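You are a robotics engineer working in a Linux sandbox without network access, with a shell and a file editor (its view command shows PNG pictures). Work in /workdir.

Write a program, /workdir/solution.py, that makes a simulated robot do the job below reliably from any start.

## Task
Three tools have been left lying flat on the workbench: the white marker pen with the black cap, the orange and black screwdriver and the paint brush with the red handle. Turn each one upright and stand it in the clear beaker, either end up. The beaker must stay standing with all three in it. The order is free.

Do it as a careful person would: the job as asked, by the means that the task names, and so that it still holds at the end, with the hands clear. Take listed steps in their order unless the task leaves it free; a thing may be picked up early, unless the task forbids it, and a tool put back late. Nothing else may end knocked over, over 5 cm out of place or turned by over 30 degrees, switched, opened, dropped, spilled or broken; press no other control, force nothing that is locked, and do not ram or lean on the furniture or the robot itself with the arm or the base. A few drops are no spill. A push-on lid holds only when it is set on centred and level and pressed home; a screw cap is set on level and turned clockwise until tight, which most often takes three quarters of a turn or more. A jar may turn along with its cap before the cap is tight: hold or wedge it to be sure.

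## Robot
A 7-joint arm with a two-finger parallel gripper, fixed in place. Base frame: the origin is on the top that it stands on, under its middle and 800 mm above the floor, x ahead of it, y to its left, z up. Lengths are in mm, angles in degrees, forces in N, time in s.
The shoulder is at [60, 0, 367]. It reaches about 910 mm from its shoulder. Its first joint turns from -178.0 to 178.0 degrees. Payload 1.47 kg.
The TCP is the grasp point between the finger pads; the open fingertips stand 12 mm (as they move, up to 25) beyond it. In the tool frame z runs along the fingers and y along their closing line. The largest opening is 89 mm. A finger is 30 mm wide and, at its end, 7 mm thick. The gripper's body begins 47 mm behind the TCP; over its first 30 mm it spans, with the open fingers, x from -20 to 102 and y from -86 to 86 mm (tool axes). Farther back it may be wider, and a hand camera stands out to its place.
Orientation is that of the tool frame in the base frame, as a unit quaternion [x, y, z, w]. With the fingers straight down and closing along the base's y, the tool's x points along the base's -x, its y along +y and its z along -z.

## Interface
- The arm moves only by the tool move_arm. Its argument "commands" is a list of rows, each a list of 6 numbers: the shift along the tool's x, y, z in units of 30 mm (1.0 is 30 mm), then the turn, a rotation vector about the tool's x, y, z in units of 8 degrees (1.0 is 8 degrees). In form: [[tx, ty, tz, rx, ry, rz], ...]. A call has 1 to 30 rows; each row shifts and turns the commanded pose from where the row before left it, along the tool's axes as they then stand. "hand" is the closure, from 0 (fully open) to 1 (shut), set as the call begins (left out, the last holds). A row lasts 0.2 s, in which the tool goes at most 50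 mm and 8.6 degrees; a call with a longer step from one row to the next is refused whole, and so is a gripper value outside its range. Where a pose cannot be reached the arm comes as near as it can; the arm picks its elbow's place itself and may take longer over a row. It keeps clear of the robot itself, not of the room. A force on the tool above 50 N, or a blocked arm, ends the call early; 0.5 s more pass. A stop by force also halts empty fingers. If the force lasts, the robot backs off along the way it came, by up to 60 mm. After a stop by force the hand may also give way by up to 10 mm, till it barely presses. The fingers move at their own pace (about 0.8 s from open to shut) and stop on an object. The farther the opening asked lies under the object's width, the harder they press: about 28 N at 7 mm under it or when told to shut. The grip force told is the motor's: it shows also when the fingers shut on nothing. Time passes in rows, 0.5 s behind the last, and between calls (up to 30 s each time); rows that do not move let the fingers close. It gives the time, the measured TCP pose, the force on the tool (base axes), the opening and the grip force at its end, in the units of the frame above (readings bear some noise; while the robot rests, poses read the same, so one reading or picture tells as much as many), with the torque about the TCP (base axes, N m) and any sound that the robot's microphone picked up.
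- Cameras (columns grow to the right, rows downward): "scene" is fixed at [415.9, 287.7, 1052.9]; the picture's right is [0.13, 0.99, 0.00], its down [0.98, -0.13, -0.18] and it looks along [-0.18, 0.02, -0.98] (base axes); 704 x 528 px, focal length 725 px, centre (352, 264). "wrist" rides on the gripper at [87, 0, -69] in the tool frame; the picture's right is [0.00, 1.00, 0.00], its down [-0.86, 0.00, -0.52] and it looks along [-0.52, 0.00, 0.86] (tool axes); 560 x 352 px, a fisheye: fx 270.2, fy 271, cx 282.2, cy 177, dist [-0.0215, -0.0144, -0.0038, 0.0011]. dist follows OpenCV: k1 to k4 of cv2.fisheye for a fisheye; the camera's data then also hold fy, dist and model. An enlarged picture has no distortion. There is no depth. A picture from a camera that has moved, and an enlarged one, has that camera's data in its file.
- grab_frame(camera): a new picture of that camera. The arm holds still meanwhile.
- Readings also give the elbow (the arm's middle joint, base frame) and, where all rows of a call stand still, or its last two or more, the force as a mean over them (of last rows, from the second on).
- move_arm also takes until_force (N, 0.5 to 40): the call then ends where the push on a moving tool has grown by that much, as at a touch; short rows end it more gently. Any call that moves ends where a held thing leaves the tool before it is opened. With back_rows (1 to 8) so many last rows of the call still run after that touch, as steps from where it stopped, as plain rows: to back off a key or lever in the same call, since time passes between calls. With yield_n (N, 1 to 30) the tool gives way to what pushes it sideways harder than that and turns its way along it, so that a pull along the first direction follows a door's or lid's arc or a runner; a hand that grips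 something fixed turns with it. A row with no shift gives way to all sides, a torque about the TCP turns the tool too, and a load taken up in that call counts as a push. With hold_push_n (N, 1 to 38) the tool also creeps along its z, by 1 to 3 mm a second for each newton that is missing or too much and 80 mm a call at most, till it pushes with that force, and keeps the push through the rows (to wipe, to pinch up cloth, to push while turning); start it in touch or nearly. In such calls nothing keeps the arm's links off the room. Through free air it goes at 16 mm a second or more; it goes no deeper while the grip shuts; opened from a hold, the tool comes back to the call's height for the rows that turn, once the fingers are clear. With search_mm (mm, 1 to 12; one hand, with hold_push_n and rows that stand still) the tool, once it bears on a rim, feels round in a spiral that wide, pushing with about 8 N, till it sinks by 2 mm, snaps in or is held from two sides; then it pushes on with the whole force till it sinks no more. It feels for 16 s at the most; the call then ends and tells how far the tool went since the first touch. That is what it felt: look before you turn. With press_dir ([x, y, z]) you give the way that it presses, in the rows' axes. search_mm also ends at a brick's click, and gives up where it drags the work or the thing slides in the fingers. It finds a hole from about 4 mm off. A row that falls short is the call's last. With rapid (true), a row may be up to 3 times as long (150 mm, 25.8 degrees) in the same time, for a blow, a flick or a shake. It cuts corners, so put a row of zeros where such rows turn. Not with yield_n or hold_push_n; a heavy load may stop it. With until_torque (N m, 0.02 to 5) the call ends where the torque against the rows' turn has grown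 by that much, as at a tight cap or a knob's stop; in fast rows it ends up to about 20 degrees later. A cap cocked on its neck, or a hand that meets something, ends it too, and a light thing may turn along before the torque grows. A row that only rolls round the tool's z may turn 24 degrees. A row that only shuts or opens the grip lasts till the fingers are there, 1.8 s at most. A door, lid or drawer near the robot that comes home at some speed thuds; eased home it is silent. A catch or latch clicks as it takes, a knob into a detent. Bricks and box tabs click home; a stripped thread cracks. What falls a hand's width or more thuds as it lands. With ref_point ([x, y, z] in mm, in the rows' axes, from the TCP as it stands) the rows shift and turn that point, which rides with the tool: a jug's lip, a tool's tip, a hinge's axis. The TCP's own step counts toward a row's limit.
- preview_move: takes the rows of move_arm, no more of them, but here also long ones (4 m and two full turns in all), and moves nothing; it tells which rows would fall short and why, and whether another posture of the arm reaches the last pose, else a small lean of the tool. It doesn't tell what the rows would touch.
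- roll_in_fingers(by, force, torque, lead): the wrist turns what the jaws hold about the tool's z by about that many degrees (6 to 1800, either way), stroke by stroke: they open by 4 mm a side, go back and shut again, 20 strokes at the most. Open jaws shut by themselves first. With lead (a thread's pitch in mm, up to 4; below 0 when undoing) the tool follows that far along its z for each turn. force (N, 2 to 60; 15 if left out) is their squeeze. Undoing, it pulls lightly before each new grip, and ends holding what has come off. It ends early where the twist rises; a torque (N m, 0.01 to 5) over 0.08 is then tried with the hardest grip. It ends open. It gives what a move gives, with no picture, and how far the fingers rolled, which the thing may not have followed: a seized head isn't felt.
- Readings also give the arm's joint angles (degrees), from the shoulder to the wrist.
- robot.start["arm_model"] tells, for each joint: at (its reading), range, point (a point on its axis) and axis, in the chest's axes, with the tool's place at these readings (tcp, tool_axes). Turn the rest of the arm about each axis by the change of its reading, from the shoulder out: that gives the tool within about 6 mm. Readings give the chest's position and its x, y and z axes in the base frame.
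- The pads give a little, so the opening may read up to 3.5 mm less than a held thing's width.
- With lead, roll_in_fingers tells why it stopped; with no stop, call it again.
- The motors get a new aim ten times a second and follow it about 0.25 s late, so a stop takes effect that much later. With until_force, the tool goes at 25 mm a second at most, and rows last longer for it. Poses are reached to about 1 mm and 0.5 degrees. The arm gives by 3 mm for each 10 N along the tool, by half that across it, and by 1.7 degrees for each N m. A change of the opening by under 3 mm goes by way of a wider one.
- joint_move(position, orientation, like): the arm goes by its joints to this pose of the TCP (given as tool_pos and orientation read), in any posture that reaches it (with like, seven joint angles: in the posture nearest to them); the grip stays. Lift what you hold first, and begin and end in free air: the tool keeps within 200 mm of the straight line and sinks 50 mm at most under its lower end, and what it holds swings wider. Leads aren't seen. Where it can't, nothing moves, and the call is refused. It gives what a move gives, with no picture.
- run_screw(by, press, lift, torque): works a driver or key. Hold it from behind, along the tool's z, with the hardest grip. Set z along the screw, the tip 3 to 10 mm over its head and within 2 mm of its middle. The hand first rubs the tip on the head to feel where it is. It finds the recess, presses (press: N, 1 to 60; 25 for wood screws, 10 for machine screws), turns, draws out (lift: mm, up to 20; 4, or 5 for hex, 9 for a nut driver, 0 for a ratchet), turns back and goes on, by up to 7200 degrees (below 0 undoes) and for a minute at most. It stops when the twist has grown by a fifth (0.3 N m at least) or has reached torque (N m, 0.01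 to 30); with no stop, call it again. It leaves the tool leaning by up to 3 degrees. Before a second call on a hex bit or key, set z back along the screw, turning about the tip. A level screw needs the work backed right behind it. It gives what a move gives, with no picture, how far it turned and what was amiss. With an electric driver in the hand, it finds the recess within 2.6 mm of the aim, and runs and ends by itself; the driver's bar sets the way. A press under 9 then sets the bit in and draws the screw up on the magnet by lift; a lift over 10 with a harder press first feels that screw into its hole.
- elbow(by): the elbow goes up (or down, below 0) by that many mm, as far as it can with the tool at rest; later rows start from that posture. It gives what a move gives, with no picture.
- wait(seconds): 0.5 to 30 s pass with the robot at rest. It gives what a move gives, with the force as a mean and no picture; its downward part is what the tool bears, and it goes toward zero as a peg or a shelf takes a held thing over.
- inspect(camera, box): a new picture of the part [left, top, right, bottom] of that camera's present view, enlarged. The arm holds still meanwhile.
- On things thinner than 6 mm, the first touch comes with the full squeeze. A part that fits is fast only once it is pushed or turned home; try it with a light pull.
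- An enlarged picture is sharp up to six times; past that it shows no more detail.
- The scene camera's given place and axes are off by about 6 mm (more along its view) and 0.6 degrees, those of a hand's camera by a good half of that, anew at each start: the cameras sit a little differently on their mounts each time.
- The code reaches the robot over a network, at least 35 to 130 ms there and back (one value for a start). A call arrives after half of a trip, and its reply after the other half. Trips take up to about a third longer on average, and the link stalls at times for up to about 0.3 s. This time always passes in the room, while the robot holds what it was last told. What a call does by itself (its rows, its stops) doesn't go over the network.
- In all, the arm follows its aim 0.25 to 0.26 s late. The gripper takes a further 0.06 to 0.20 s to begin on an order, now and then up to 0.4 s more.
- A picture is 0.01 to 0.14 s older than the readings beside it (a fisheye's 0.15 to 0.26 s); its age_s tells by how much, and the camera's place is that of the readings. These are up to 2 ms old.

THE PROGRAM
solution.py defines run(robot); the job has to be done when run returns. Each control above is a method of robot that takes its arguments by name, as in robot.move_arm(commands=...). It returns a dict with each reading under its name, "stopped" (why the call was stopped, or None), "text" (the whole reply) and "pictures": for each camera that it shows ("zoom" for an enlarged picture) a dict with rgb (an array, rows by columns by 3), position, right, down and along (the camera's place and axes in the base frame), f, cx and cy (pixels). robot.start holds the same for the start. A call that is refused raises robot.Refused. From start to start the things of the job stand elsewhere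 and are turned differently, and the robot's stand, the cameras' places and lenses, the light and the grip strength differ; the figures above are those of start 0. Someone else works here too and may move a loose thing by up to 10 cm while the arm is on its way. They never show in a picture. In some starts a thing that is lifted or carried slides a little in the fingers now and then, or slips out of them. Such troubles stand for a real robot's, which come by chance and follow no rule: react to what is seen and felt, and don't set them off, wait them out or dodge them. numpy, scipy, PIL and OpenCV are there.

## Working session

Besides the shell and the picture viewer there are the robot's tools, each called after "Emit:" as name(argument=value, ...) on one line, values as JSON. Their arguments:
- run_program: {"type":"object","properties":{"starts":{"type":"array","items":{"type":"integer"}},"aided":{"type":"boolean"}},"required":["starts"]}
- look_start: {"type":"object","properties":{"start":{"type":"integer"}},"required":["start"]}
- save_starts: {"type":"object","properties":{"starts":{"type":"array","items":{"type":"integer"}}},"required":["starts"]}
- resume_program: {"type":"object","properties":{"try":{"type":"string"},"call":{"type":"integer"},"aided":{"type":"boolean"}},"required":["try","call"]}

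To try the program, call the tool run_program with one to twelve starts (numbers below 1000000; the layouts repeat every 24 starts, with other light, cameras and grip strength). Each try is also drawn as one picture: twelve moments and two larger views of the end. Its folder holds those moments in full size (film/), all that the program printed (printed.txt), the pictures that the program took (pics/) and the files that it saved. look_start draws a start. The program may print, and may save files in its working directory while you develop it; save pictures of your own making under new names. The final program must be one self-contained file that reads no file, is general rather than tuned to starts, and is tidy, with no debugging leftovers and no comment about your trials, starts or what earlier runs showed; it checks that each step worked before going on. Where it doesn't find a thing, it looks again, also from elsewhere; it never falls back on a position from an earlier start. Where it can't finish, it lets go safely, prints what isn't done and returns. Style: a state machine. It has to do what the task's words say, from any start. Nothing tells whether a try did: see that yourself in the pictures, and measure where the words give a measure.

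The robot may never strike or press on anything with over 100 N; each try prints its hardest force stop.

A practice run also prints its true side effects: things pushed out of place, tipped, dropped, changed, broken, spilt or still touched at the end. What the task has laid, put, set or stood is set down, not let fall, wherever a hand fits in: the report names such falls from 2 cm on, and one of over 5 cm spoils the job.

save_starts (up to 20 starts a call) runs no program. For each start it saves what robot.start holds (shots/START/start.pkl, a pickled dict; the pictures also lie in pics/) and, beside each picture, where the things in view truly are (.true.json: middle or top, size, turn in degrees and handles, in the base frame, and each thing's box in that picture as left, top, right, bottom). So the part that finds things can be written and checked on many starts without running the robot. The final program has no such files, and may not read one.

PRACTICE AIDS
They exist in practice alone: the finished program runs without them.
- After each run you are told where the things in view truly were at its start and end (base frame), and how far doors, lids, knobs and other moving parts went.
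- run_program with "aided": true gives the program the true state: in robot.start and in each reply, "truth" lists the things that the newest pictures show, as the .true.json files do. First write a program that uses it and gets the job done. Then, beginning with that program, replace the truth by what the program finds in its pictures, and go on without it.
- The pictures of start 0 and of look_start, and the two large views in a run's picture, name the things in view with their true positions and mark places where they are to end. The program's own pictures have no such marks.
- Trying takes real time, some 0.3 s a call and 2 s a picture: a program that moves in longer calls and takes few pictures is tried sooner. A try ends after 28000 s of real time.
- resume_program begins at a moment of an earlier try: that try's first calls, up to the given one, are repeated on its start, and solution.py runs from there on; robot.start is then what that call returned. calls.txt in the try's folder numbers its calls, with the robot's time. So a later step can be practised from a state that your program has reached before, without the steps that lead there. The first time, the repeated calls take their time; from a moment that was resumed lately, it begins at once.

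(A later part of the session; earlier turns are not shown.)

```bash
cd /workdir && cat src/10_vision.py
```

```text
# ---------------------------------------------------------------- pictures

SURE, LIKELY = 0.62, 0.42    # qualities of a fit: a find anywhere, and a find where the thing was expected
PLAIN_LENGTH = 160.0         # of a held or standing tool, only this much from the foot up is looked at


class View:
    """A picture, its camera, and a map of how strongly each colour shows in it."""

    def __init__(self, picture, correction=None):
        self.picture = picture
        axes = np.column_stack([picture["right"], picture["down"], picture["along"]])
        self.nominal = Pose(np.array(picture["position"], float), axes)
        self.camera = self.nominal if correction is None else compose(self.nominal, correction)
        self.blockers = []    # sets of spheres (centres, radii) that hide what is behind them
        self.rgb = picture["rgb"].astype(np.float32)
        red, green, blue = cv2.GaussianBlur(self.rgb, (0, 0), 0.7).transpose(2, 0, 1)
        grey = (red + green + blue) / 3
        level = grey / max(np.percentile(grey, 85), 60)
        hue = (green - blue) / np.maximum(red - blue, 10)
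        warmth = np.clip(((red - np.minimum(green, blue)) / (red + 25) - 0.14) / 0.3, 0, 1)
        orange = np.clip((hue - 0.22) / 0.1, 0, 1)
        self.maps = np.dstack([
            warmth * (1 - orange),
            warmth * orange * np.clip((0.72 - hue) / 0.1, 0, 1),
            np.clip((0.6 - np.maximum(red, green) / np.maximum(grey, 1) * level) / 0.35, 0, 1),
            np.log(level + 0.1)]).astype(np.float32)

    def project(self, points, camera=None):
        camera, lens = camera or self.camera, self.picture
        x, y, z = np.moveaxis((points - camera.p) @ camera.R, -1, 0)
        if lens.get("model") == "fisheye":
            radius = np.hypot(x, y) + 1e-9
            off = np.minimum(np.arctan2(radius, z), 1.4)
            scale = off * (1 + sum(k * off ** (2 * i + 2) for i, k in enumerate(lens["dist"]))) / radius
        else:
            scale = 1 / np.maximum(z, 1e-3)
        return np.stack([lens["cx"] + lens["f"] * scale * x,
                         lens["cy"] + lens.get("fy", lens["f"]) * scale * y], -1) - 0.5

    def shows(self, pixels):
        height, width = self.rgb.shape[:2]
        return ((pixels >= 0) & (pixels <= [width - 1, height - 1])).all(-1)

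    def behind(self, blockers):
        """The same view, with more things in the way."""
        view = copy(self)
        view.blockers = self.blockers + list(blockers)
        return view

    def sees(self, points):
        """Which points are in the picture and not hidden."""
        seen = self.shows(self.project(points))
        distance = np.linalg.norm(points - self.camera.p, axis=1, keepdims=True)
        for centres, radii in self.blockers:
            offsets = centres - self.camera.p
            depth = (points - self.camera.p) @ offsets.T / distance
            seen &= ~(((offsets ** 2).sum(1) - depth ** 2 < radii ** 2) & (depth > 0) & (depth < distance)).any(1)
        return seen

    def sample(self, pixels, image=None):
        pixels = np.clip(pixels, -10, 5000).astype(np.float32)
        return cv2.remap(self.maps if image is None else image, pixels[..., 0], pixels[..., 1],
                         cv2.INTER_LINEAR, borderMode=cv2.BORDER_REPLICATE)

    def aim(self):
        """The point of the bench plane in the middle of the picture."""
        lens = self.picture
        height, width = self.rgb.shape[:2]
        ray = self.camera.R @ [width / 2 - lens["cx"], height / 2 - lens["cy"], lens["f"]]
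        return self.camera.p - ray * self.camera.p[2] / min(ray[2], -1e-3)


def level_grid(middle, reach, step, height):
    offsets = np.arange(-reach, reach + step / 2, step)
    x, y = np.meshgrid(middle[0] + offsets, middle[1] + offsets, indexing="ij")
    return np.dstack([x, y, np.full_like(x, height)])


def peaks(score, spacing, count):
    """Indices of the highest local maxima."""
    tops = np.argwhere((score == ndimage.maximum_filter(score, spacing)) & (score > 0.02))
    return [tuple(i) for i in tops[np.argsort(-score[tuple(tops.T)])][:count]]


def outline(tool, pose, eye):
    """Points, outward directions and colours of a tool's visible edges, in its own frame."""
    eye = pose.R.T @ (eye - pose.p)
    side = unit(np.cross([1.0, 0, 0], eye))
    angles = np.radians(np.arange(0, 360, 7.5))
    edges = []
    for colour, rings in tool.parts:
        if colour is None:
            continue
        rings = np.array(rings, float)
        first, last = rings[0, 0], rings[-1, 0]
        s = np.union1d(rings[:, 0], np.linspace(first, last, int((last - first) / 3) + 1))
        a, b = np.interp(s, rings[:, 0], rings[:, 1]), np.interp(s, rings[:, 0], rings[:, 2])
        skin = np.dstack(np.broadcast_arrays(s[:, None], np.outer(a, np.cos(angles)), np.outer(b, np.sin(angles))))
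        rays = unit(skin - eye)
        across, slope = rays @ side, np.gradient(a, s)
        for i in np.flatnonzero((s > first + 2) & (s < last - 2) & (np.abs(slope) < 0.7)):
            for sign in (-1, 1):
                edges.append((skin[i, np.argmax(sign * across[i])], sign * side - [slope[i], 0, 0], colour))
        for ring, sign in ((0, -1), (-1, 1)):
            neighbour = half_width(tool, s[ring] + sign * 0.5)
            covered = 0 < s[ring] < tool.length - 2 and neighbour > 0.7 * a[ring]
            if covered:
                usable = np.zeros(across.shape, bool)
                usable[ring] = skin[ring, :, 1:] @ eye[1:] > 0
            else:
                usable = np.repeat((np.abs(s - s[ring]) < 10)[:, None], len(angles), 1)
            span = np.abs(across[usable]).max()
            for share in np.linspace(-0.6, 0.6, 3 if a[ring] < 3 else 7):
                near = usable & (np.abs(across - share * span) < 0.1 * span)
                if near.any():
                    edges.append((skin[near][np.argmax(sign * rays[near][:, 0])], [sign, 0, 0], colour))
    points, normals, colours = zip(*edges)
    return np.array(points), unit(normals), np.array(colours)


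def contrast(inner, middle, outer, colours):
    """How well samples across an edge fit its kind; 1 is a clear edge."""
    step = np.where(colours == LIGHT, np.abs(inner - outer) / 0.12, (inner - outer) / 0.6)
    return np.where(colours == LINE, (np.minimum(inner, outer) - middle) / 0.25, step)


def search_edges(view, points, normals, colours, reach):
    """Looks along each normal for its edge.

    Gives the pixels found, the normals in the picture (mm per pixel) and each edge's strength (0 to 1).
    """
    pixels = view.project(points)
    per_mm = view.project(points + 0.1 * normals) * 10 - pixels * 10
    size = np.linalg.norm(per_mm, axis=1) + 1e-6
    step = max(0.15, 0.4 / np.median(size))
    span = int(round(max(1.2, 1.5 / np.median(size)) / step))
    count = int(reach / step) + 1
    offsets = np.arange(-count - 3 * span, count + 3 * span + 1) * step
    lines = view.sample(pixels[:, None] + offsets[:, None] * per_mm[:, None])
    profile = lines[np.arange(len(points)), :, np.minimum(colours, LIGHT)]
    profile = ndimage.gaussian_filter1d(profile, span * (0.7 if colours[0] == LINE else 0.5), axis=1)
    at = np.arange(3 * span, len(offsets) - 3 * span)
    apart = int(2.6 * span) if colours[0] == LINE else span
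    response = contrast(profile[:, at - apart], profile[:, at], profile[:, at + apart], colours[:, None])
    best = np.argmax((response * (1 - 0.3 * (offsets[at] / (count * step)) ** 2))[:, 1:-1], 1) + 1
    before, peak, after = (response[np.arange(len(points)), best + by] for by in (-1, 0, 1))
    between = np.clip((after - before) / np.maximum(4 * peak - 2 * before - 2 * after, 1e-6), -1, 1)
    distance = offsets[at][best] + between * step
    return pixels + distance[:, None] * per_mm, per_mm / size[:, None] ** 2, np.clip(peak, 0, 1)


def misfit(view, points, found, camera=None):
    """How far (mm) these points lie from the edges found for them."""
    pixels, normals, _ = found
    return ((view.project(points, camera) - pixels) * normals).sum(1)


def soften(errors, scale):
    """Residuals that make least squares give little weight to outliers."""
    return np.sign(errors) * np.sqrt(np.log1p((errors / scale) ** 2))


def fit_tool(views, tool, pose, spread, pivot=0.0, reaches=(8, 4, 2), upto=np.inf):
    """Moves the tool's model onto its edges in the pictures. Gives the pose and how well it fits (0 to 1).

    spread: the uncertainty of the first pose as shifts along and turns about the tool's axes (0: fixed),
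    turning about the point `pivot` on its axis. Only edges nearer to the foot than `upto` count.
    """
    spread = np.array(spread, float)
    free = spread > 0
    centre = np.array([pivot, 0, 0])

    def moved(change):
        full = np.zeros(6)
        full[free] = change
        R = rotation(full[3:])
        return compose(pose, Pose(full[:3] + centre - R @ centre, R))

    def errors(change):
        now = moved(change)
        return np.concatenate([misfit(view, now.p + points @ now.R.T, found) for view, points, _, found in edges])

    change = np.zeros(free.sum())
    for reach in reaches:
        now, edges = moved(change), []
        for view in views:
            points, normals, colours = outline(tool, now, view.camera.p)
            keep = (points[:, 0] < upto) & view.sees(now.p + points @ now.R.T)
            if keep.sum() >= 10:
                points, normals, colours = points[keep], normals[keep], colours[keep]
                edges.append((view, points, colours,
                              search_edges(view, now.p + points @ now.R.T, normals @ now.R.T, colours, reach)))
        if not edges:
            return pose, 0.0
        strength = np.concatenate([found[2] for *_, found in edges])
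        change = least_squares(lambda c: np.r_[strength * soften(errors(c), reach / 3), c / spread[free]],
                               change, max_nfev=12).x
    colours = np.concatenate([colours for _, _, colours, _ in edges])
    good = strength * (np.abs(errors(change)) < 1.8)
    return moved(change), float(np.mean([good[colours == c].mean() ** 0.5 for c in set(colours)]) ** 2)


def fit_lying(view, tool, guess, reaches):
    """As fit_tool, for a tool on the bench, where a light part must also stand out from its own shadow."""
    pose, quality = fit_tool([view], tool, guess, (20, 20, 0, 0, 0, 15), tool.length / 2, reaches)
    for rings in (rings for colour, rings in tool.parts if colour == LIGHT):
        axis = along(pose, np.linspace(rings[0][0] + 5, rings[-1][0] - 5, 20))
        lines = axis + np.outer([-10, 0, 10], pose.R[:, 1])[:, None]
        left, middle, right = view.sample(view.project(lines))[..., LIGHT]
        quality *= min(0.4 + np.mean(middle > np.maximum(left, right) + 0.03), 1)
    return pose, quality


def find_lying(view, tool, middle, reach):
    """Likely poses of a tool lying within reach of a point, best first, each with its quality."""
    step = 2.5
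    grid = level_grid(middle, reach + tool.length / 2, step, tool.rest)
    pixels = view.project(grid)
    maps = view.sample(pixels) * view.shows(pixels)[..., None]
    cells = level_grid((0, 0), step * np.ceil(tool.length / 2 / step + 4), step, 0)
    colours = {colour for colour, _ in tool.parts} - {None, LIGHT}
    best, turned = np.zeros(grid.shape[:2], np.float32), np.zeros(grid.shape[:2])
    for angle in range(0, 360, 6):
        s, off = cells @ heading(angle) + tool.length / 2, np.abs(cells @ heading(angle + 90))
        body = off < half_width(tool, s)
        scores = []
        for colour in colours:
            inside = body & np.any([(s > r[0][0]) & (s < r[-1][0]) for c, r in tool.parts if c == colour], 0)
            around = ndimage.binary_dilation(inside, iterations=3) & ~inside
            scores.append(cv2.filter2D(maps[..., colour], -1, inside / inside.sum() - around / around.sum()))
        score = np.min(scores, 0)
        turned[score > best], best = angle, np.maximum(best, score)
    found = []
    for index in peaks(best, 9, 12 if len(colours) == 1 else 4):
        if best[index] < 0.2:
            break
        start = lying(tool, grid[index], turned[index])
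        guesses = [start]
        if len(colours) == 1:
            cap = along(start, 22.0)
            guesses = [lying(tool, cap + heading(turned[index] + by) * (tool.length / 2 - 22), turned[index] + by)
                       for by in (-6, 0, 6, 174, 180, 186)]
        found.append(max((fit_lying(view, tool, guess, (6, 3)) for guess in guesses), key=lambda fit: fit[1]))
    return sorted(found, key=lambda fit: -fit[1])


def beaker_edges(view, centre, reach):
    """The visible points of the beaker's rim and floor ring, about its centre, and the lines found near them."""
    angles = np.r_[np.arange(0, 360, 4.0), np.arange(0, 360, 6.0)]
    on_rim = (np.arange(len(angles)) < 90)[:, None]
    points = np.where(on_rim, RIM_RADIUS * heading(angles) + RIM_HEIGHT * UP,
                      RING_RADIUS * heading(angles) + RING_HEIGHT * UP)
    seen = view.sees(centre + points)
    if seen.sum() < 30:
        return None
    points = points[seen]
    normals = unit(np.cross(heading(angles[seen] + 90), centre + points - view.camera.p))
    return points, search_edges(view, centre + points, normals, np.full(len(points), LINE), reach)


def fit_beaker(views, centre, reaches=(6, 3, 2), contents=()):
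    """Moves the beaker's model onto its dark rings in the pictures. Gives its centre and how well it fits.

    contents: sets of spheres, about the beaker's centre, that hide parts of it.
    """
    def errors(place):
        return np.concatenate([misfit(view, np.r_[place, 0] + points, found) for view, (points, found) in edges])

    views = [view.behind((centre + points, radii) for points, radii in contents) for view in views]
    for reach in reaches:
        edges = [(view, seen) for view in views if (seen := beaker_edges(view, centre, reach))]
        if not edges:
            return centre, 0.0
        strength = np.concatenate([found[2] for _, (_, found) in edges])
        centre = np.r_[least_squares(lambda c: strength * soften(errors(c), reach / 3), centre[:2], max_nfev=12).x, 0]
    return centre, float(strength @ (np.abs(errors(centre[:2])) < 1.5) / max(len(strength), 70))


def find_beaker(view, middle, reach, contents=()):
    """Likely centres of the beaker within reach of a point, best first, each with its quality."""
    step = 1.25
    light = cv2.GaussianBlur(view.maps[..., LIGHT], (0, 0), 0.6)
    radius = np.linalg.norm(level_grid((0, 0), 45, step, 0), axis=2)
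    score = 0
    for ring, height, weight in ((RIM_RADIUS, RIM_HEIGHT, 0.65), (RING_RADIUS, RING_HEIGHT, 0.35)):
        grid = level_grid(middle, reach + 40, step, height)
        pixels = view.project(grid)
        lines = cv2.morphologyEx(view.sample(pixels, light), cv2.MORPH_BLACKHAT,
                                 cv2.getStructuringElement(cv2.MORPH_ELLIPSE, (7, 7)))
        lines = np.clip(lines / 0.3, 0, 1) * view.shows(pixels).astype(np.float32)
        off = np.abs(radius - ring)
        on, beside = off < 1.3, (off > 3) & (off < 7)
        score += weight * cv2.filter2D(lines, -1, on / on.sum() - beside / beside.sum())
    fits = [fit_beaker([view], grid[index] * [1, 1, 0], (3, 2), contents) for index in peaks(score, 15, 5)]
    return sorted(fits, key=lambda fit: -fit[1])


def likeness(views, tool, typical, poses, depth):
    """For many poses near a typical one: how well the tool's outline shows, probing `depth` to each side of it."""
    scores = []
    for view in views:
        points, normals, colours = outline(tool, typical, view.camera.p)
        keep = (points[:, 0] < PLAIN_LENGTH) & view.sees(typical.p + points @ typical.R.T)
        points, normals, colours = points[keep], normals[keep], colours[keep]
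        if not keep.any():
            continue
        inner, outer = (view.sample(view.project(poses.p[:, None] + probes @ poses.R.transpose(0, 2, 1)))
                        [:, np.arange(len(points)), colours]
                        for probes in (points - depth * normals, points + depth * normals))
        score = np.clip(contrast(inner, inner, outer, colours) * np.where(colours == LIGHT, 0.4, 1), -0.3, 1)
        scores.append(score * np.where(np.abs(normals[:, 0]) > 0.9, 1.5, 0.8))
    return np.hstack(scores).mean(1) if scores else np.zeros(len(poses.p))


def find_held(view, tool, gripped, last, pinch):
    """The pose and quality of a tool in the fingers.

    It was `gripped` at the distance `pinch` from its foot and seen `last`; it may have slid and swung since.
    """
    def poses(moves):
        R = rotation(np.insert(moves[:, 1:], 0, 0, 1))
        p = np.outer(pinch + moves[:, 0], [1, 0, 0]) - pinch * R[:, :, 0]
        return Pose(gripped.p + p @ gripped.R.T, gripped.R @ R)

    def merit(moves, coarse):
        change = np.abs(moves - known) @ [0.004, 0.004, 0.01]
        return likeness([view], tool, last, poses(moves), 1 + 2.5 * coarse) - np.minimum(change, 0.05 + change / 4)

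    since = compose(inverse(gripped), last)
    known = np.r_[along(since, pinch)[0] - pinch, Rotation.from_matrix(since.R).as_rotvec(degrees=True)[1:]]
    random = np.random.default_rng(0)
    moves = np.vstack([random.normal(known, 1, (200, 3)), random.uniform((-25, -45, -3), (25, 15, 3), (3000, 3))])
    guess = poses(climb(merit, moves, np.array([1.5, 1.2, 0.5]))[None])
    return fit_tool([view], tool, Pose(guess.p[0], guess.R[0]), (3, 0.7, 0, 0, 2, 1), pinch, (3, 2), PLAIN_LENGTH)


def find_standing(views, tool, beaker, expected):
    """A tool's pose about the centre of the beaker that it stands in, and its quality."""
    def poses(lines):
        return shifted(standing(lines[..., :2], lines[..., 2:], bearing(expected.R[:, 2])), beaker)

    def merit(lines, coarse):
        inside = (np.linalg.norm(lines.reshape(-1, 2, 2), axis=2) < wall).all(1)
        score = likeness(views, tool, poses(np.zeros(4)), poses(lines), 1.5 + 2 * coarse)
        return score + inside - np.linalg.norm(lines - known, axis=1) / 400

    wall = BORE_RADIUS + 2 - half_width(tool, np.array([8.0, RIM_HEIGHT - 10]), thickness=True)
    known = np.r_[expected.p[:2], at_mouth(expected)]
    random = np.random.default_rng(0)
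    lines = np.vstack([random.normal(known, 3, (300, 4)), random.uniform(-1, 1, (3000, 4)) * np.repeat(wall, 2)])
    pose, quality = fit_tool(views, tool, poses(climb(merit, lines, 2.5)), (1.5, 2, 2, 25 * (tool is BRUSH), 2, 2),
                             50.0, (3, 2), PLAIN_LENGTH)
    return shifted(pose, -beaker), quality
```

```bash
cd /workdir && cat src/15_eyes.py src/20_bench.py src/30_arm.py
```

```text
def plain_side(view, centre):
    """1 if the room beside the bench is to the left of the picture's middle as seen from `centre`, else -1."""
    edges = np.hypot(*np.gradient(cv2.GaussianBlur(view.maps[..., LIGHT], (0, 0), 1.5))) > 0.02

    def busy(sense):
        angles = bearing(view.aim() - centre) + sense * np.arange(10, 70, 0.5)
        pixels = view.project(centre + np.arange(300, 750, 5.0)[:, None, None] * heading(angles))
        shown = view.shows(pixels)
        return view.sample(pixels, edges.astype(np.float32))[shown].mean() if shown.any() else 1.0

    return min((1, -1), key=busy)


class Eyes:
    """The two cameras, each with the correction that has been found for its mounting."""

    def __init__(self, robot):
        self.robot = robot
        self.scene_shift = np.zeros(3)
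        self.wrist_correction = None

    def scene(self):
        view = View(self.robot.grab_frame(camera="scene")["pictures"]["scene"])
        view.camera = shifted(view.camera, self.scene_shift)
        return view

    def wrist(self):
        return View(self.robot.inspect(camera="wrist", box=[110, 5, 450, 345])["pictures"]["zoom"],
                    self.wrist_correction)

    def calibrate(self, views, centres):
        """Finds the wrist camera's mounting from views of the beaker. Gives the beaker's centre, or None."""
        def mounting(x):
            return Pose(x[2:5], rotation(x[5:]))

        def errors(x):
            return np.concatenate([misfit(view, np.r_[x[:2], 0] + points, found, compose(view.nominal, mounting(x)))
                                   for view, (points, found) in zip(views, edges)])

        x, spread = np.r_[np.mean(centres, 0)[:2], np.zeros(6)], np.array([3, 3, 5, 0.25, 0.25, 0.25])
        for reach, scale in ((3, 4), (3, 1), (2, 0.6)):
            edges = [beaker_edges(view, centre, reach) for view, centre in zip(views, centres)]
            if None in edges:
                return None
            weight = np.concatenate([found[2] for _, found in edges]) ** 2
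            x = least_squares(lambda x: np.r_[weight * soften(errors(x), scale), x[2:] / spread], x).x
            centres = [np.r_[x[:2], 0]] * len(views)
            for view in views:
                view.camera = compose(view.nominal, mounting(x))
        if np.abs(x[2:] / spread).max() > 4.5 or np.average(np.abs(errors(x)) < 1, weights=weight) < 0.7:
            return None
        self.wrist_correction = mounting(x)
        return centres[0]


class BenchMap:
    """Where the bench is bare and where other things stand on it, as seen in one picture.

    `known` are the outlines of the job's own things as (points, radii); they count as bare bench.
    """
    STEP = 3.0
    CLUTTER_HEIGHT = 62.0

    def __init__(self, view, known):
        self.grid = level_grid((100, 0), 900, self.STEP, 0.0)
        self.origin = self.grid[0, 0, :2]
        pixels = view.project(self.grid)
        seen = view.shows(pixels)
        colour = np.log(view.sample(pixels, cv2.GaussianBlur(view.rgb, (0, 0), 1.0)) + 15)
        slope = np.hypot(ndimage.sobel(colour, 0), ndimage.sobel(colour, 1)).max(2) / 32
        smooth = ndimage.binary_opening((slope < 0.025) & seen)

        covered = np.zeros(view.rgb.shape[:2], np.uint8)
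        for points, radii in known:
            depth = (points - view.camera.p) @ view.camera.R[:, 2]
            for pixel, size in zip(view.project(points), (radii + 12) * view.picture["f"] / depth):
                cv2.circle(covered, tuple(np.rint(pixel).astype(int).tolist()), int(size), 1, -1)
        covered = (view.sample(pixels, covered) > 0) & seen
        border = ndimage.binary_dilation(covered, iterations=4) & smooth & ~covered

        regions, count = ndimage.label(smooth & ~covered)
        labels = np.arange(count + 1)
        light = colour.mean(2)
        level = np.percentile(light[border], 60) if border.any() else np.inf
        beside = np.bincount(regions[border & (light > level - 0.3)], minlength=count + 1)
        bright = ndimage.mean(light, regions, labels) > level - 0.35
        bench = ((beside > 15) & bright & (labels > 0))[regions]
        floor = ((np.bincount(regions.ravel()) * self.STEP ** 2 > 60000) & ~bright & (labels > 0))[regions]
        floor = ndimage.binary_closing(floor, iterations=8) & ~bench
        nearest = ndimage.distance_transform_edt(~(bench | floor), return_distances=False, return_indices=True)
        bare = bench | covered & bench[tuple(nearest)]
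        self.bare = bare | ndimage.binary_fill_holes(bare) & (light > level - 0.35) & ~ndimage.binary_opening(
            ~bare, iterations=4)
        strange = (colour.min(2) < level - 0.7) & seen & ~(self.bare | floor | covered)
        self.clutter = ndimage.binary_opening(strange, iterations=2)
        self.room = ndimage.distance_transform_edt(self.bare) * self.STEP
        self.to_clutter = ndimage.distance_transform_edt(~self.clutter) * self.STEP

    def look_up(self, field, points):
        cells = np.clip(np.rint((points[..., :2] - self.origin) / self.STEP).astype(int), 0, len(field) - 1)
        return field[cells[..., 0], cells[..., 1]]


def tool_balls(tool, pose):
    """A row of spheres that covers a tool: centres and radii."""
    s = np.linspace(8, tool.length - 6, int(tool.length / 16))
    return along(pose, s), half_width(tool, s) + 1


def beaker_balls(centre):
    heights = np.linspace(0, RIM_HEIGHT, 6)
    return centre + np.outer(heights, UP), np.full(len(heights), RIM_RADIUS + 4)


# ---------------------------------------------------------------- the arm

CAMERA = np.array([87.0, 0.0, -69.0])    # the wrist camera's place in the hand's frame
CAMERA_LEAN = 31.0                       # the hand's lean at which that camera looks straight down
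FULL_OPENING = 89.0


def finger_reach(opening):
    """How far the fingertips stand beyond the TCP."""
    return float(np.interp(opening, (0, 22, 44, 67, 89), (25.4, 25.3, 23.7, 19.5, 12.0)))


def hand_axes(direction, lean):
    """Fingers down, closing across `direction`, the wrist leaning that way and the camera on the other side."""
    sin, cos = np.sin(np.radians(lean)), np.cos(np.radians(lean))
    x, z = sin * UP - cos * direction, -cos * UP - sin * direction
    return np.column_stack([x, np.cross(z, x), z])


def hand_balls(opening):
    """Spheres (x, y, z, radius) that cover the hand, its camera and the last link."""
    half = opening / 2
    middle = [(*CAMERA, 24), (70, 0, -95, 12), (50, 0, -120, 12), (0, 0, -65, 24), (0, 0, -125, 42),
              (0, 0, -165, 45), (0, 0, -205, 48), (0, 0, -247, 52), (0, 0, -275, 48)]
    side = np.array([(0, 35, -65, 24), (0, 25, -95, 32), (0, half / 2 + 42, -45, 20), (0, half + 14, -25, 17),
                     (0, half + 5, -3, 12), (8, half + 3, 16, 6), (-8, half + 3, 16, 6)])
    return np.vstack([middle, side, side * [1, -1, 1, 1]])


def hand_in_view(hand, opening):
    """The spheres (centres, radii) of the gripper that the wrist camera has before it."""
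    balls = hand_balls(opening)
    balls = balls[(balls[:, 2] > -70) & (balls[:, 0] < 20)]
    return hand.p + balls[:, :3] @ hand.R.T, balls[:, 3]


class Kinematics:
    """Forward and inverse kinematics for many postures at once, with the elbow kept up."""
    LOW = np.array([-165, -90, -175, 10, -130, 10, -170])
    HIGH = np.array([165, 100, 175, 175, 130, 165, 170])

    def __init__(self, start):
        model, chest = start["arm_model"], np.array(start["chest position"], float)
        self.at = np.array(model["at"], float)
        self.axes = unit(model["axis"])
        self.points = np.array(model["point"], float) + chest
        self.tcp = Pose(np.array(model["tcp"], float) + chest, np.array(model["tool_axes"], float).T)
        self.shoulder = self.points[0] * [1, 1, 0]

    def forward(self, q):
        """The hand's poses, and a point on each joint's axis and that axis."""
        R, shift = np.tile(np.eye(3), (len(q), 1, 1)), np.zeros((len(q), 3))
        points, axes = [], []
        for point, axis, change in zip(self.points, self.axes, (q - self.at).T):
            points.append(R @ point + shift)
            axes.append(R @ axis)
            R = R @ rotation(np.outer(change, axis))
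            shift = points[-1] - R @ point
        return Pose(R @ self.tcp.p + shift, R @ self.tcp.R), np.stack(points, 1), np.stack(axes, 1)

    def solve(self, poses):
        """Postures for these poses, and how many degrees each stays inside the easy range (below 0: not)."""
        p, R = np.array([pose.p for pose in poses]), np.array([pose.R for pose in poses])
        q = np.tile([0.0, 10, 0, 100, 0, 80, 0], (len(p), 1))
        q[:, 0] = bearing(p - 250 * R[:, :, 2] - self.shoulder)
        twist = self.forward(q)[0].R.transpose(0, 2, 1) @ R
        q[:, 6] = np.degrees(np.arctan2(twist[:, 1, 0] - twist[:, 0, 1], twist[:, 0, 0] + twist[:, 1, 1]))
        free = [0, 1, 3, 4, 5, 6]
        for _ in range(22):
            hand, points, axes = self.forward(q)
            error = np.hstack([(p - hand.p) / 300, Rotation.from_matrix(R @ hand.R.transpose(0, 2, 1)).as_rotvec()])
            J = np.concatenate([np.cross(axes, hand.p[:, None] - points) / 300, axes], 2)[:, free]
            step = np.linalg.solve(J @ J.transpose(0, 2, 1) + 1e-3 * np.eye(6), J @ error[..., None])[..., 0]
            q[:, free] += np.degrees(step / np.maximum(1, np.abs(step).max(1, keepdims=True) / 0.4))
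        q = (q + 180) % 360 - 180
        margin = np.minimum(q - self.LOW, self.HIGH - q).min(1)
        return q, np.where(np.linalg.norm(error, axis=1) < 0.002, margin, -180)


class Surroundings:
    """What the arm must keep clear of: its own stand, the bench, the clutter on it and the job's things."""
    PLATE_MIDDLE, PLATE_HALF = np.array([0, 45, 0]), np.array([140, 175, 100])
    POSTS = ((60, 0, 72, 430), (-95, 175, 35, 1500))    # x, y, radius, top: the arm's foot and the camera's pole

    def __init__(self, kinematics, bench=None, beaker=None, things=()):
        self.kinematics, self.bench, self.things = kinematics, bench, list(things)
        self.posts = self.POSTS + (() if beaker is None else ((*beaker[:2], RIM_RADIUS + 4, RIM_HEIGHT + 2),))

    def balls(self, q, opening, load=None):
        """Centres and radii of spheres that cover the hand, the forearm and the load, for each posture."""
        hand, points, axes = self.kinematics.forward(q)
        riding = hand_balls(opening) if load is None else np.vstack([hand_balls(opening), np.column_stack(load)])
        wrist, forearm, pin = points[:, 5], axes[:, 4], axes[:, 5]
        arm = np.stack([wrist, wrist + 65 * pin, wrist - 65 * pin, wrist - 100 * forearm, wrist - 200 * forearm], 1)
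        centres = hand.p[:, None] + riding[:, :3] @ hand.R.transpose(0, 2, 1)
        return np.concatenate([centres, arm], 1), np.r_[riding[:, 3], 55, 50, 50, 60, 60]

    def clearance(self, q, opening, load=None, on_bench=False):
        """The least gap for each posture. With on_bench, the fingers and the load may touch the bench."""
        centres, radii = self.balls(q, opening, load)
        x, y, z = np.moveaxis(centres, 2, 0)
        gaps = [np.linalg.norm(np.maximum(np.abs(centres - self.PLATE_MIDDLE) - self.PLATE_HALF, 0), axis=2)]
        gaps += [np.hypot(np.maximum(np.hypot(x - px, y - py) - radius, 0), np.maximum(z - top, 0))
                 for px, py, radius, top in self.posts]
        gaps += [(np.linalg.norm(centres[:, :, None] - points, axis=3) - sizes).min(2) for points, sizes in self.things]
        if self.bench is not None:
            gaps.append(np.hypot(self.bench.look_up(self.bench.to_clutter, centres),
                                 np.maximum(z - self.bench.CLUTTER_HEIGHT, 0)))
        if not on_bench:
            gaps.append(z)
        return (np.min(gaps, 0) - radii).min(1)

    def rate(self, plans, opening, load=None, on_bench=False):
        """For lists of poses that are run through in turn: the least joint margin and the least gap of each."""
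        q, margin = self.kinematics.solve([pose for plan in plans for pose in plan])
        gap = self.clearance(q, opening, load, on_bench)
        jump = np.abs(np.diff(q.reshape(len(plans), -1, 7), axis=1)).max((1, 2), initial=0)
        return np.where(jump < 90, margin.reshape(len(plans), -1).min(1), -180), gap.reshape(len(plans), -1).min(1)

    def route(self, start, goal, opening, load=None):
        """Postures on a clear way between two postures, raised at the shoulder as far as needed; or None."""
        raised = np.array([0.0, -1, 0, 0, 0, 0, 0])
        ends = self.clearance(np.array([start, goal]), opening, load)
        middle = (start + goal) / 2
        vias = [[]] + [[middle + by * raised] for by in (6, 12, 20, 30)]
        vias += [[start + a * raised, goal + b * raised]
                 for a, b in ((12, 0), (0, 12), (12, 12), (25, 0), (0, 25), (25, 25), (40, 40))]
        for wanted in (25, 10):
            for via in vias:
                corners = [start, *via, goal]
                path = np.vstack([np.linspace(a, b, int(np.abs(b - a).max() / 2) + 2)
                                  for a, b in zip(corners, corners[1:])])
                off = [np.abs(path - end).max(1) for end in (start, goal)]
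                needed = np.min([end - 3 + 0.7 * away for end, away in zip(ends, off)], 0)
                if (self.clearance(path, opening, load) >= np.minimum(needed, wanted)).all():
                    return path
        return None


class Blocked(Exception):
    """The arm did not get where it was sent."""


class Dropped(Exception):
    """The tool has left the fingers."""


class Arm:
    """The robot's calls, in terms of poses in the base frame."""

    def __init__(self, robot):
        self.robot, self.reading = robot, robot.start
        self.kinematics = Kinematics(robot.start)
        self.least_width = None    # while a tool is held: the opening under which it is gone

    @property
    def pose(self):
        return Pose(np.array(self.reading["tool_pos"], float),
                    Rotation.from_quat(self.reading["orientation"]).as_matrix())

    @property
    def posture(self):
        return np.array(self.reading["joint angles"], float)

    @property
    def opening(self):
        return self.reading["gripper_width"]

    def _take(self, reading):
        self.reading = reading
        if self.least_width is not None and self.opening < self.least_width:
            self.least_width = None
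            raise Dropped
        return reading.get("stopped")

    def _rows(self, poses, step, turn):
        """Rows through these poses, in steps of about equal size."""
        poses = [self.pose, *poses]
        p, R = np.array([pose.p for pose in poses]), Rotation.from_matrix([pose.R for pose in poses])
        effort = np.maximum(np.linalg.norm(np.diff(p, axis=0), axis=1) / step,
                            np.degrees((R[:-1].inv() * R[1:]).magnitude()) / turn)
        clock = np.r_[0, np.cumsum(effort + 1e-6)]
        ticks = np.linspace(0, clock[-1], int(clock[-1]) + 2)
        p, R = np.column_stack([np.interp(ticks, clock, c) for c in p.T]), Slerp(clock, R)(ticks)
        return np.hstack([R[:-1].inv().apply(np.diff(p, axis=0)) / 30,
                          (R[:-1].inv() * R[1:]).as_rotvec(degrees=True) / 8]).tolist()

    def follow(self, poses, step=35.0, turn=7.0, opening=None, touch=None):
        """Runs through the poses. With `touch` (N) it may end early at a touch, and tells whether it did."""
        options = {} if opening is None else {"hand": float(np.clip(1 - opening / FULL_OPENING, 0, 1))}
        if touch is not None:
            options["until_force"] = touch
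        rows = self._rows(poses, step, turn)
        for first in range(0, len(rows), 30):
            stopped = self._take(self.robot.move_arm(commands=rows[first:first + 30], **options))
            if stopped and touch is not None:
                return True
            if stopped:
                raise Blocked(stopped)
        if np.linalg.norm(self.pose.p - poses[-1].p) > 12 or angle_between(self.pose.R, poses[-1].R) > 4:
            raise Blocked("the arm fell short")
        return False

    def settle(self, pose):
        """Takes out what error a move has left."""
        for _ in range(3):
            if np.linalg.norm(self.pose.p - pose.p) < 0.6 and angle_between(self.pose.R, pose.R) < 0.3:
                return
            self.follow([pose], 10, 3)

    def travel(self, goal, surroundings, opening=None, load=None, step=45.0, turn=8.0):
        """Goes to a pose in free air by a clear way."""
        (here, there), (_, margin) = self.kinematics.solve([self.pose, goal])
        if margin < -4:
            raise Blocked("out of reach")
        path = surroundings.route(self.posture, there, max(self.opening, opening or 0), load)
        if path is None:
            raise Blocked("no clear way")
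        hands = self.kinematics.forward(path)[0]
        self.follow([Pose(p, R) for p, R in zip(hands.p[1:-1], hands.R[1:-1])] + [goal], step, turn, opening)
        if np.abs(self.posture - there).max() > 25 and load is None:
            self.swing(goal, there)

    def swing(self, goal, posture):
        """Goes by the joints, which also puts the elbow where it is wanted."""
        stopped = self._take(self.robot.joint_move(
            position=goal.p.tolist(), orientation=Rotation.from_matrix(goal.R).as_quat().tolist(),
            like=posture.tolist()))
        if stopped:
            raise Blocked(stopped)

    def rest(self):
        self._take(self.robot.wait(seconds=0.5))

    def set_fingers(self, opening):
        self.least_width = None
        self.follow([self.pose], opening=opening)
```

```bash
cd /workdir && cat src/40_plans.py src/45_beaker.py
```

```text
# ---------------------------------------------------------------- plans

# at: distance from the foot.  lean: of the wrist, along the tool and away from the camera.  roll: about the tool.
# flipped: the camera is on the side of the tool's top, not of its foot.
Grasp = namedtuple("Grasp", "at lean roll flipped")
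LOOK_HEIGHT = 115.0


def grip_width(tool, at):
    return 2 * half_width(tool, at)


def open_width(tool, at):
    return min(grip_width(tool, at) + 22, 72.0)


def pad_depth(tool, grasp):
    """How far the pads' lowest corner can reach under the tool's axis and stay just off the bench."""
    roll = np.radians(abs(grasp.roll))
    return min((tool.rest - 1.3 - (open_width(tool, grasp.at) / 2 + 6) * np.sin(roll)) / np.cos(roll), 12.0)


def grasp_pose(tool, pose, grasp):
    """The hand's pose with the pads round a lying tool."""
    direction = pose.R[:, 0] * (-1 if grasp.flipped else 1)
    roll = rotation(pose.R[:, 0] * grasp.roll)
    R = roll @ hand_axes(direction, grasp.lean)
    depth, slope = pad_depth(tool, grasp), np.tan(np.radians(grasp.lean)) + 1e-9
    ahead = np.clip(depth * (1 / slope - slope) / 2, -14, 14)
    corner = along(pose, grasp.at) + ahead * direction - depth * roll @ UP
    return Pose(corner - R @ [-15 * np.sign(slope), 0, finger_reach(grip_width(tool, grasp.at))], R)


def descent(hand):
    """The poses by which the hand comes down to a grasp, or goes up from it in reverse."""
    return [shifted(hand, height * UP) for height in (LOOK_HEIGHT, 70, 30, 0)]


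def rate_grasps(tool, poses, grasps, surroundings):
    """Joint margins and gaps, by pose and grasp."""
    plans = [descent(grasp_pose(tool, pose, grasp)) for pose in poses for grasp in grasps]
    opening = max(open_width(tool, grasp.at) for grasp in grasps)
    margin, gap = surroundings.rate(plans, opening, on_bench=True)
    return margin.reshape(len(poses), -1), gap.reshape(len(poses), -1)


def raising_grasps(tool, leans=(42, 36, 30, 25)):
    """The grasps from which a tool can be stood up, the best first."""
    grasps = [Grasp(tool.grip, lean, roll, False) for lean in leans for roll in (0, -5, 5, -12, 12, -19, 19)]
    return sorted((grasp for grasp in grasps if pad_depth(tool, grasp) > 4.5),
                  key=lambda grasp: abs(grasp.roll) / 2 - grasp.lean)


def plan_raising(tool, pose, surroundings, least_gap=12):
    """A grasp from which the tool can be stood up, or None."""
    grasps = raising_grasps(tool)
    (margin,), (gap,) = rate_grasps(tool, [pose], grasps, surroundings)
    easy = (margin > 4) & (gap > least_gap)
    return grasps[np.argmax(easy)] if easy.any() else None


def free_spots(tool, surroundings, count=150):
    """Poses in which the tool would lie well clear on bare bench, the roomiest first."""
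    bench = surroundings.bench
    middles = bench.grid[::6, ::6][bench.room[::6, ::6] > 40]
    distance = np.linalg.norm(middles - surroundings.kinematics.shoulder, axis=1)
    middles = middles[(distance > 300) & (distance < 680)]
    angles = np.arange(0, 360, 15.0)
    s = np.linspace(0, tool.length, 9)
    points = middles[:, None, None] + (s - tool.length / 2)[:, None] * heading(angles)[:, None]
    room = bench.look_up(bench.room, points)
    for x, y, radius, _ in surroundings.posts:
        room = np.minimum(room, np.hypot(points[..., 0] - x, points[..., 1] - y) - radius - 15)
    for centres, radii in surroundings.things:
        room = np.minimum(room, (np.linalg.norm(points[..., None, :2] - centres[:, :2], axis=-1) - radii).min(-1))
    room = (room - half_width(tool, s)).min(2)
    ranked = np.argsort(-room.ravel())[:int((room > 12).sum())]
    spread = ranked[np.unique((np.linspace(0, 1, count) ** 2 * (len(ranked) - 1)).astype(int))] if len(ranked) else []
    return [(lying(tool, middles[i // len(angles)], angles[i % len(angles)]), room.flat[i]) for i in spread]


def plan_relaying(tool, pose, surroundings):
    """A grasp and a new place for a tool that cannot be stood up from where it lies, or None."""
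    grasps, merit = [], []
    for rank, at in enumerate(tool.balance):
        some = [Grasp(at, lean, roll, flipped) for flipped in (False, True)
                for lean in (-38, -25, -12, 0, 12, 25, 38) for roll in (-15, -7, 0, 7, 15)]
        some = [grasp for grasp in some if pad_depth(tool, grasp) > 3.5]
        (margin,), (gap,) = rate_grasps(tool, [pose], some, surroundings)
        cost = [abs(grasp.lean) / 5 + abs(grasp.roll) / 3 + 6 * rank for grasp in some]
        grasps += some
        merit += list(np.where((margin > -2) & (gap > -3), np.minimum(margin, 15) + np.minimum(gap, 20) - cost, -np.inf))
    merit = np.array(merit)
    usable = [i for i in np.argsort(-merit)[:16] if np.isfinite(merit[i])]
    spots = free_spots(tool, surroundings)
    if not usable or not spots:
        return None
    places, room = zip(*spots)
    next_margin, next_gap = rate_grasps(tool, places, raising_grasps(tool, (40,)), surroundings)
    ease = np.where((next_margin > 6) & (next_gap > 18),
                    np.minimum(next_margin, 20) / 2 + np.minimum(next_gap, 40) / 2, -np.inf).max(1)
    ease += np.minimum(room, 55) - [np.linalg.norm(along(place, tool.length / 2) - along(pose, tool.length / 2)) / 30
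                                    + angle_between(place.R, pose.R) / 20 for place in places]
    good = [i for i in np.argsort(-ease)[:24] if np.isfinite(ease[i])]
    if not good:
        return None
    put_margin, put_gap = rate_grasps(tool, [places[i] for i in good], [grasps[i] for i in usable], surroundings)
    total = np.where((put_margin > 3) & (put_gap > 12), ease[good][:, None] + merit[usable], -np.inf)
    place, grasp = np.unravel_index(np.argmax(total), total.shape)
    return (grasps[usable[grasp]], places[good[place]]) if np.isfinite(total.max()) else None


def camera_at(point, angle, lean=CAMERA_LEAN):
    """The hand's pose with its camera at this point. With less lean, the view swings from down toward `angle`."""
    R = hand_axes(heading(angle), lean)
    return Pose(point - R @ CAMERA, R)


def watching(beaker, side):
    """The hand's pose for a view into the beaker from that side."""
    return camera_at(beaker + 225 * heading(side) + 190 * UP, side + 180, -30)


# ---------------------------------------------------------------- room in the beaker

def swept_section(tool, distance):
    """Half width and half thickness, where the part that goes into the beaker counts as thick as it gets."""
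    thickest = np.where(distance < RIM_HEIGHT, 33.0, distance)
    return half_width(tool, thickest), half_width(tool, thickest, thickness=True)


def room_in_beaker(tool, poses, contents):
    """The gaps to the wall and the contents of a tool standing in these poses: the least, and that at the mouth."""
    s = np.r_[np.linspace(8, 92, 6), np.arange(104, tool.length, 14.0)]
    width, radii = swept_section(tool, s)
    across = np.outer([-1, 1], width - radii)
    local = np.column_stack([np.tile(s, 2), across.ravel(), np.zeros(across.size)])
    centres, radii = poses.p[..., None, :] + local @ np.swapaxes(poses.R, -1, -2), np.tile(radii, 2)
    gaps = np.where(local[:, 0] < RIM_HEIGHT, BORE_RADIUS - np.linalg.norm(centres[..., :2], axis=-1), np.inf)
    for other, pose in contents.items():
        nearest = np.clip((centres - pose.p) @ pose.R[:, 0], 0, other.length)
        size = swept_section(other, nearest - 10)[0]
        gaps = np.minimum(gaps, np.linalg.norm(centres - along(pose, nearest), axis=-1) - size)
    gaps = gaps - radii
    return gaps.min(-1), gaps[..., np.abs(local[:, 0] - RIM_HEIGHT) < 20].min(-1)


def roomiest_lines(tool, contents, sides):
    """For each side, the line (x, y at the floor; x, y at the mouth) with most room for the tool, and its merit."""
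    random = np.random.default_rng(0)
    lines = np.tile(random.uniform(-24, 24, (len(sides), 300, 2)), 2)
    for scatter in (8, 5, 3, 1.5, 0.7, 0):
        least, mouth = room_in_beaker(tool, standing(lines[..., :2], lines[..., 2:], sides[:, None]), contents)
        merit = least + mouth / 2 - np.linalg.norm(lines[..., :2] - lines[..., 2:], axis=-1) / 20
        best = np.take_along_axis(lines, np.argsort(-merit)[:, :15, None], 1)
        lines = np.concatenate([best, np.repeat(best, 19, 1) + random.normal(0, scatter, (len(sides), 285, 4))], 1)
    return best[:, 0], merit.max(1)


def ways_to_rest(tool, line, side, contents):
    """Ways (lists of lines) from the line of entry to a steady lean that leaves room for the next tool."""
    foot, mouth = line[:2], line[2:]
    wall = BORE_RADIUS - swept_section(tool, np.array(50.0))[1] - 0.5

    def fits(trial):
        return room_in_beaker(tool, standing(trial[:2], trial[2:], side), contents)[0] > 0

    if not contents:
        away = -heading(side)[:2]
        return [[np.r_[(wall - 9) * away, wall * away]]]
    if tool is not MARKER:
        leaning = [np.r_[share * foot, wall * unit(mouth)] for share in np.linspace(0.4, 1, 13)]
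        return [[next(filter(fits, leaning), line)]]
    ways = []
    for sense in (1, -1):
        way = [line]
        for turn in np.arange(0, 150, 4.0):
            trial = (wall - 0.5) * heading(bearing(mouth) + sense * np.array([max(turn - 38, 0), turn]))[:, :2].ravel()
            if turn > 20 and not fits(trial):
                break
            way.append(trial)
        ways.append(way[::-1][::4][::-1])
    return ways


Insertion = namedtuple("Insertion", "side line way")


def hand_for(line, side, beaker, held, height=0.0):
    """The hand's pose with the held tool on this line, drawn up along it by `height`."""
    pose = standing(line[:2], line[2:], side)
    return compose(Pose(beaker + along(pose, height), pose.R), inverse(held))


def plan_insertion(tool, held, beaker, contents, surroundings, sides):
    """The side, line and way to rest that suit both the beaker's contents and the arm, or None."""
    lines, merits = roomiest_lines(tool, contents, sides if tool is BRUSH else sides[:1])
    lines, merits = np.resize(lines, (len(sides), 4)), np.resize(merits, len(sides))
    options, plans, scores = [], [], []
    for side, line, merit in zip(sides, lines, merits):
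        for way in ways_to_rest(tool, line, side, contents):
            rest = hand_for(way[-1], side, beaker, held)
            options.append(Insertion(side, line, way))
            plans.append([hand_for(line, side, beaker, held, height) for height in (110, 55, 0)]
                         + [rest, shifted(rest, 80 * heading(side))])
            scores.append(3 * merit + len(way) / 2)
    margin, gap = surroundings.rate(plans, grip_width(tool, tool.grip) + 8)
    scores += np.minimum(margin, 25) / 3 + np.minimum(gap, 8)
    if not contents:    # the later tools come from about the same side, and lower
        around = [[shifted(hand_for(np.zeros(4), side + by, beaker, held), -10 * UP) for by in (-45, -20, 0, 20, 45)]
                  for side in sides]
        later_margin, later_gap = surroundings.rate(around, 30)
        scores += np.clip(later_margin, -20, 25) / 2 + np.minimum(later_gap, 12) / 2
    scores = np.where((margin > 2) & (gap > -9), scores, -np.inf)
    return options[np.argmax(scores)] if np.isfinite(scores.max()) else None
```

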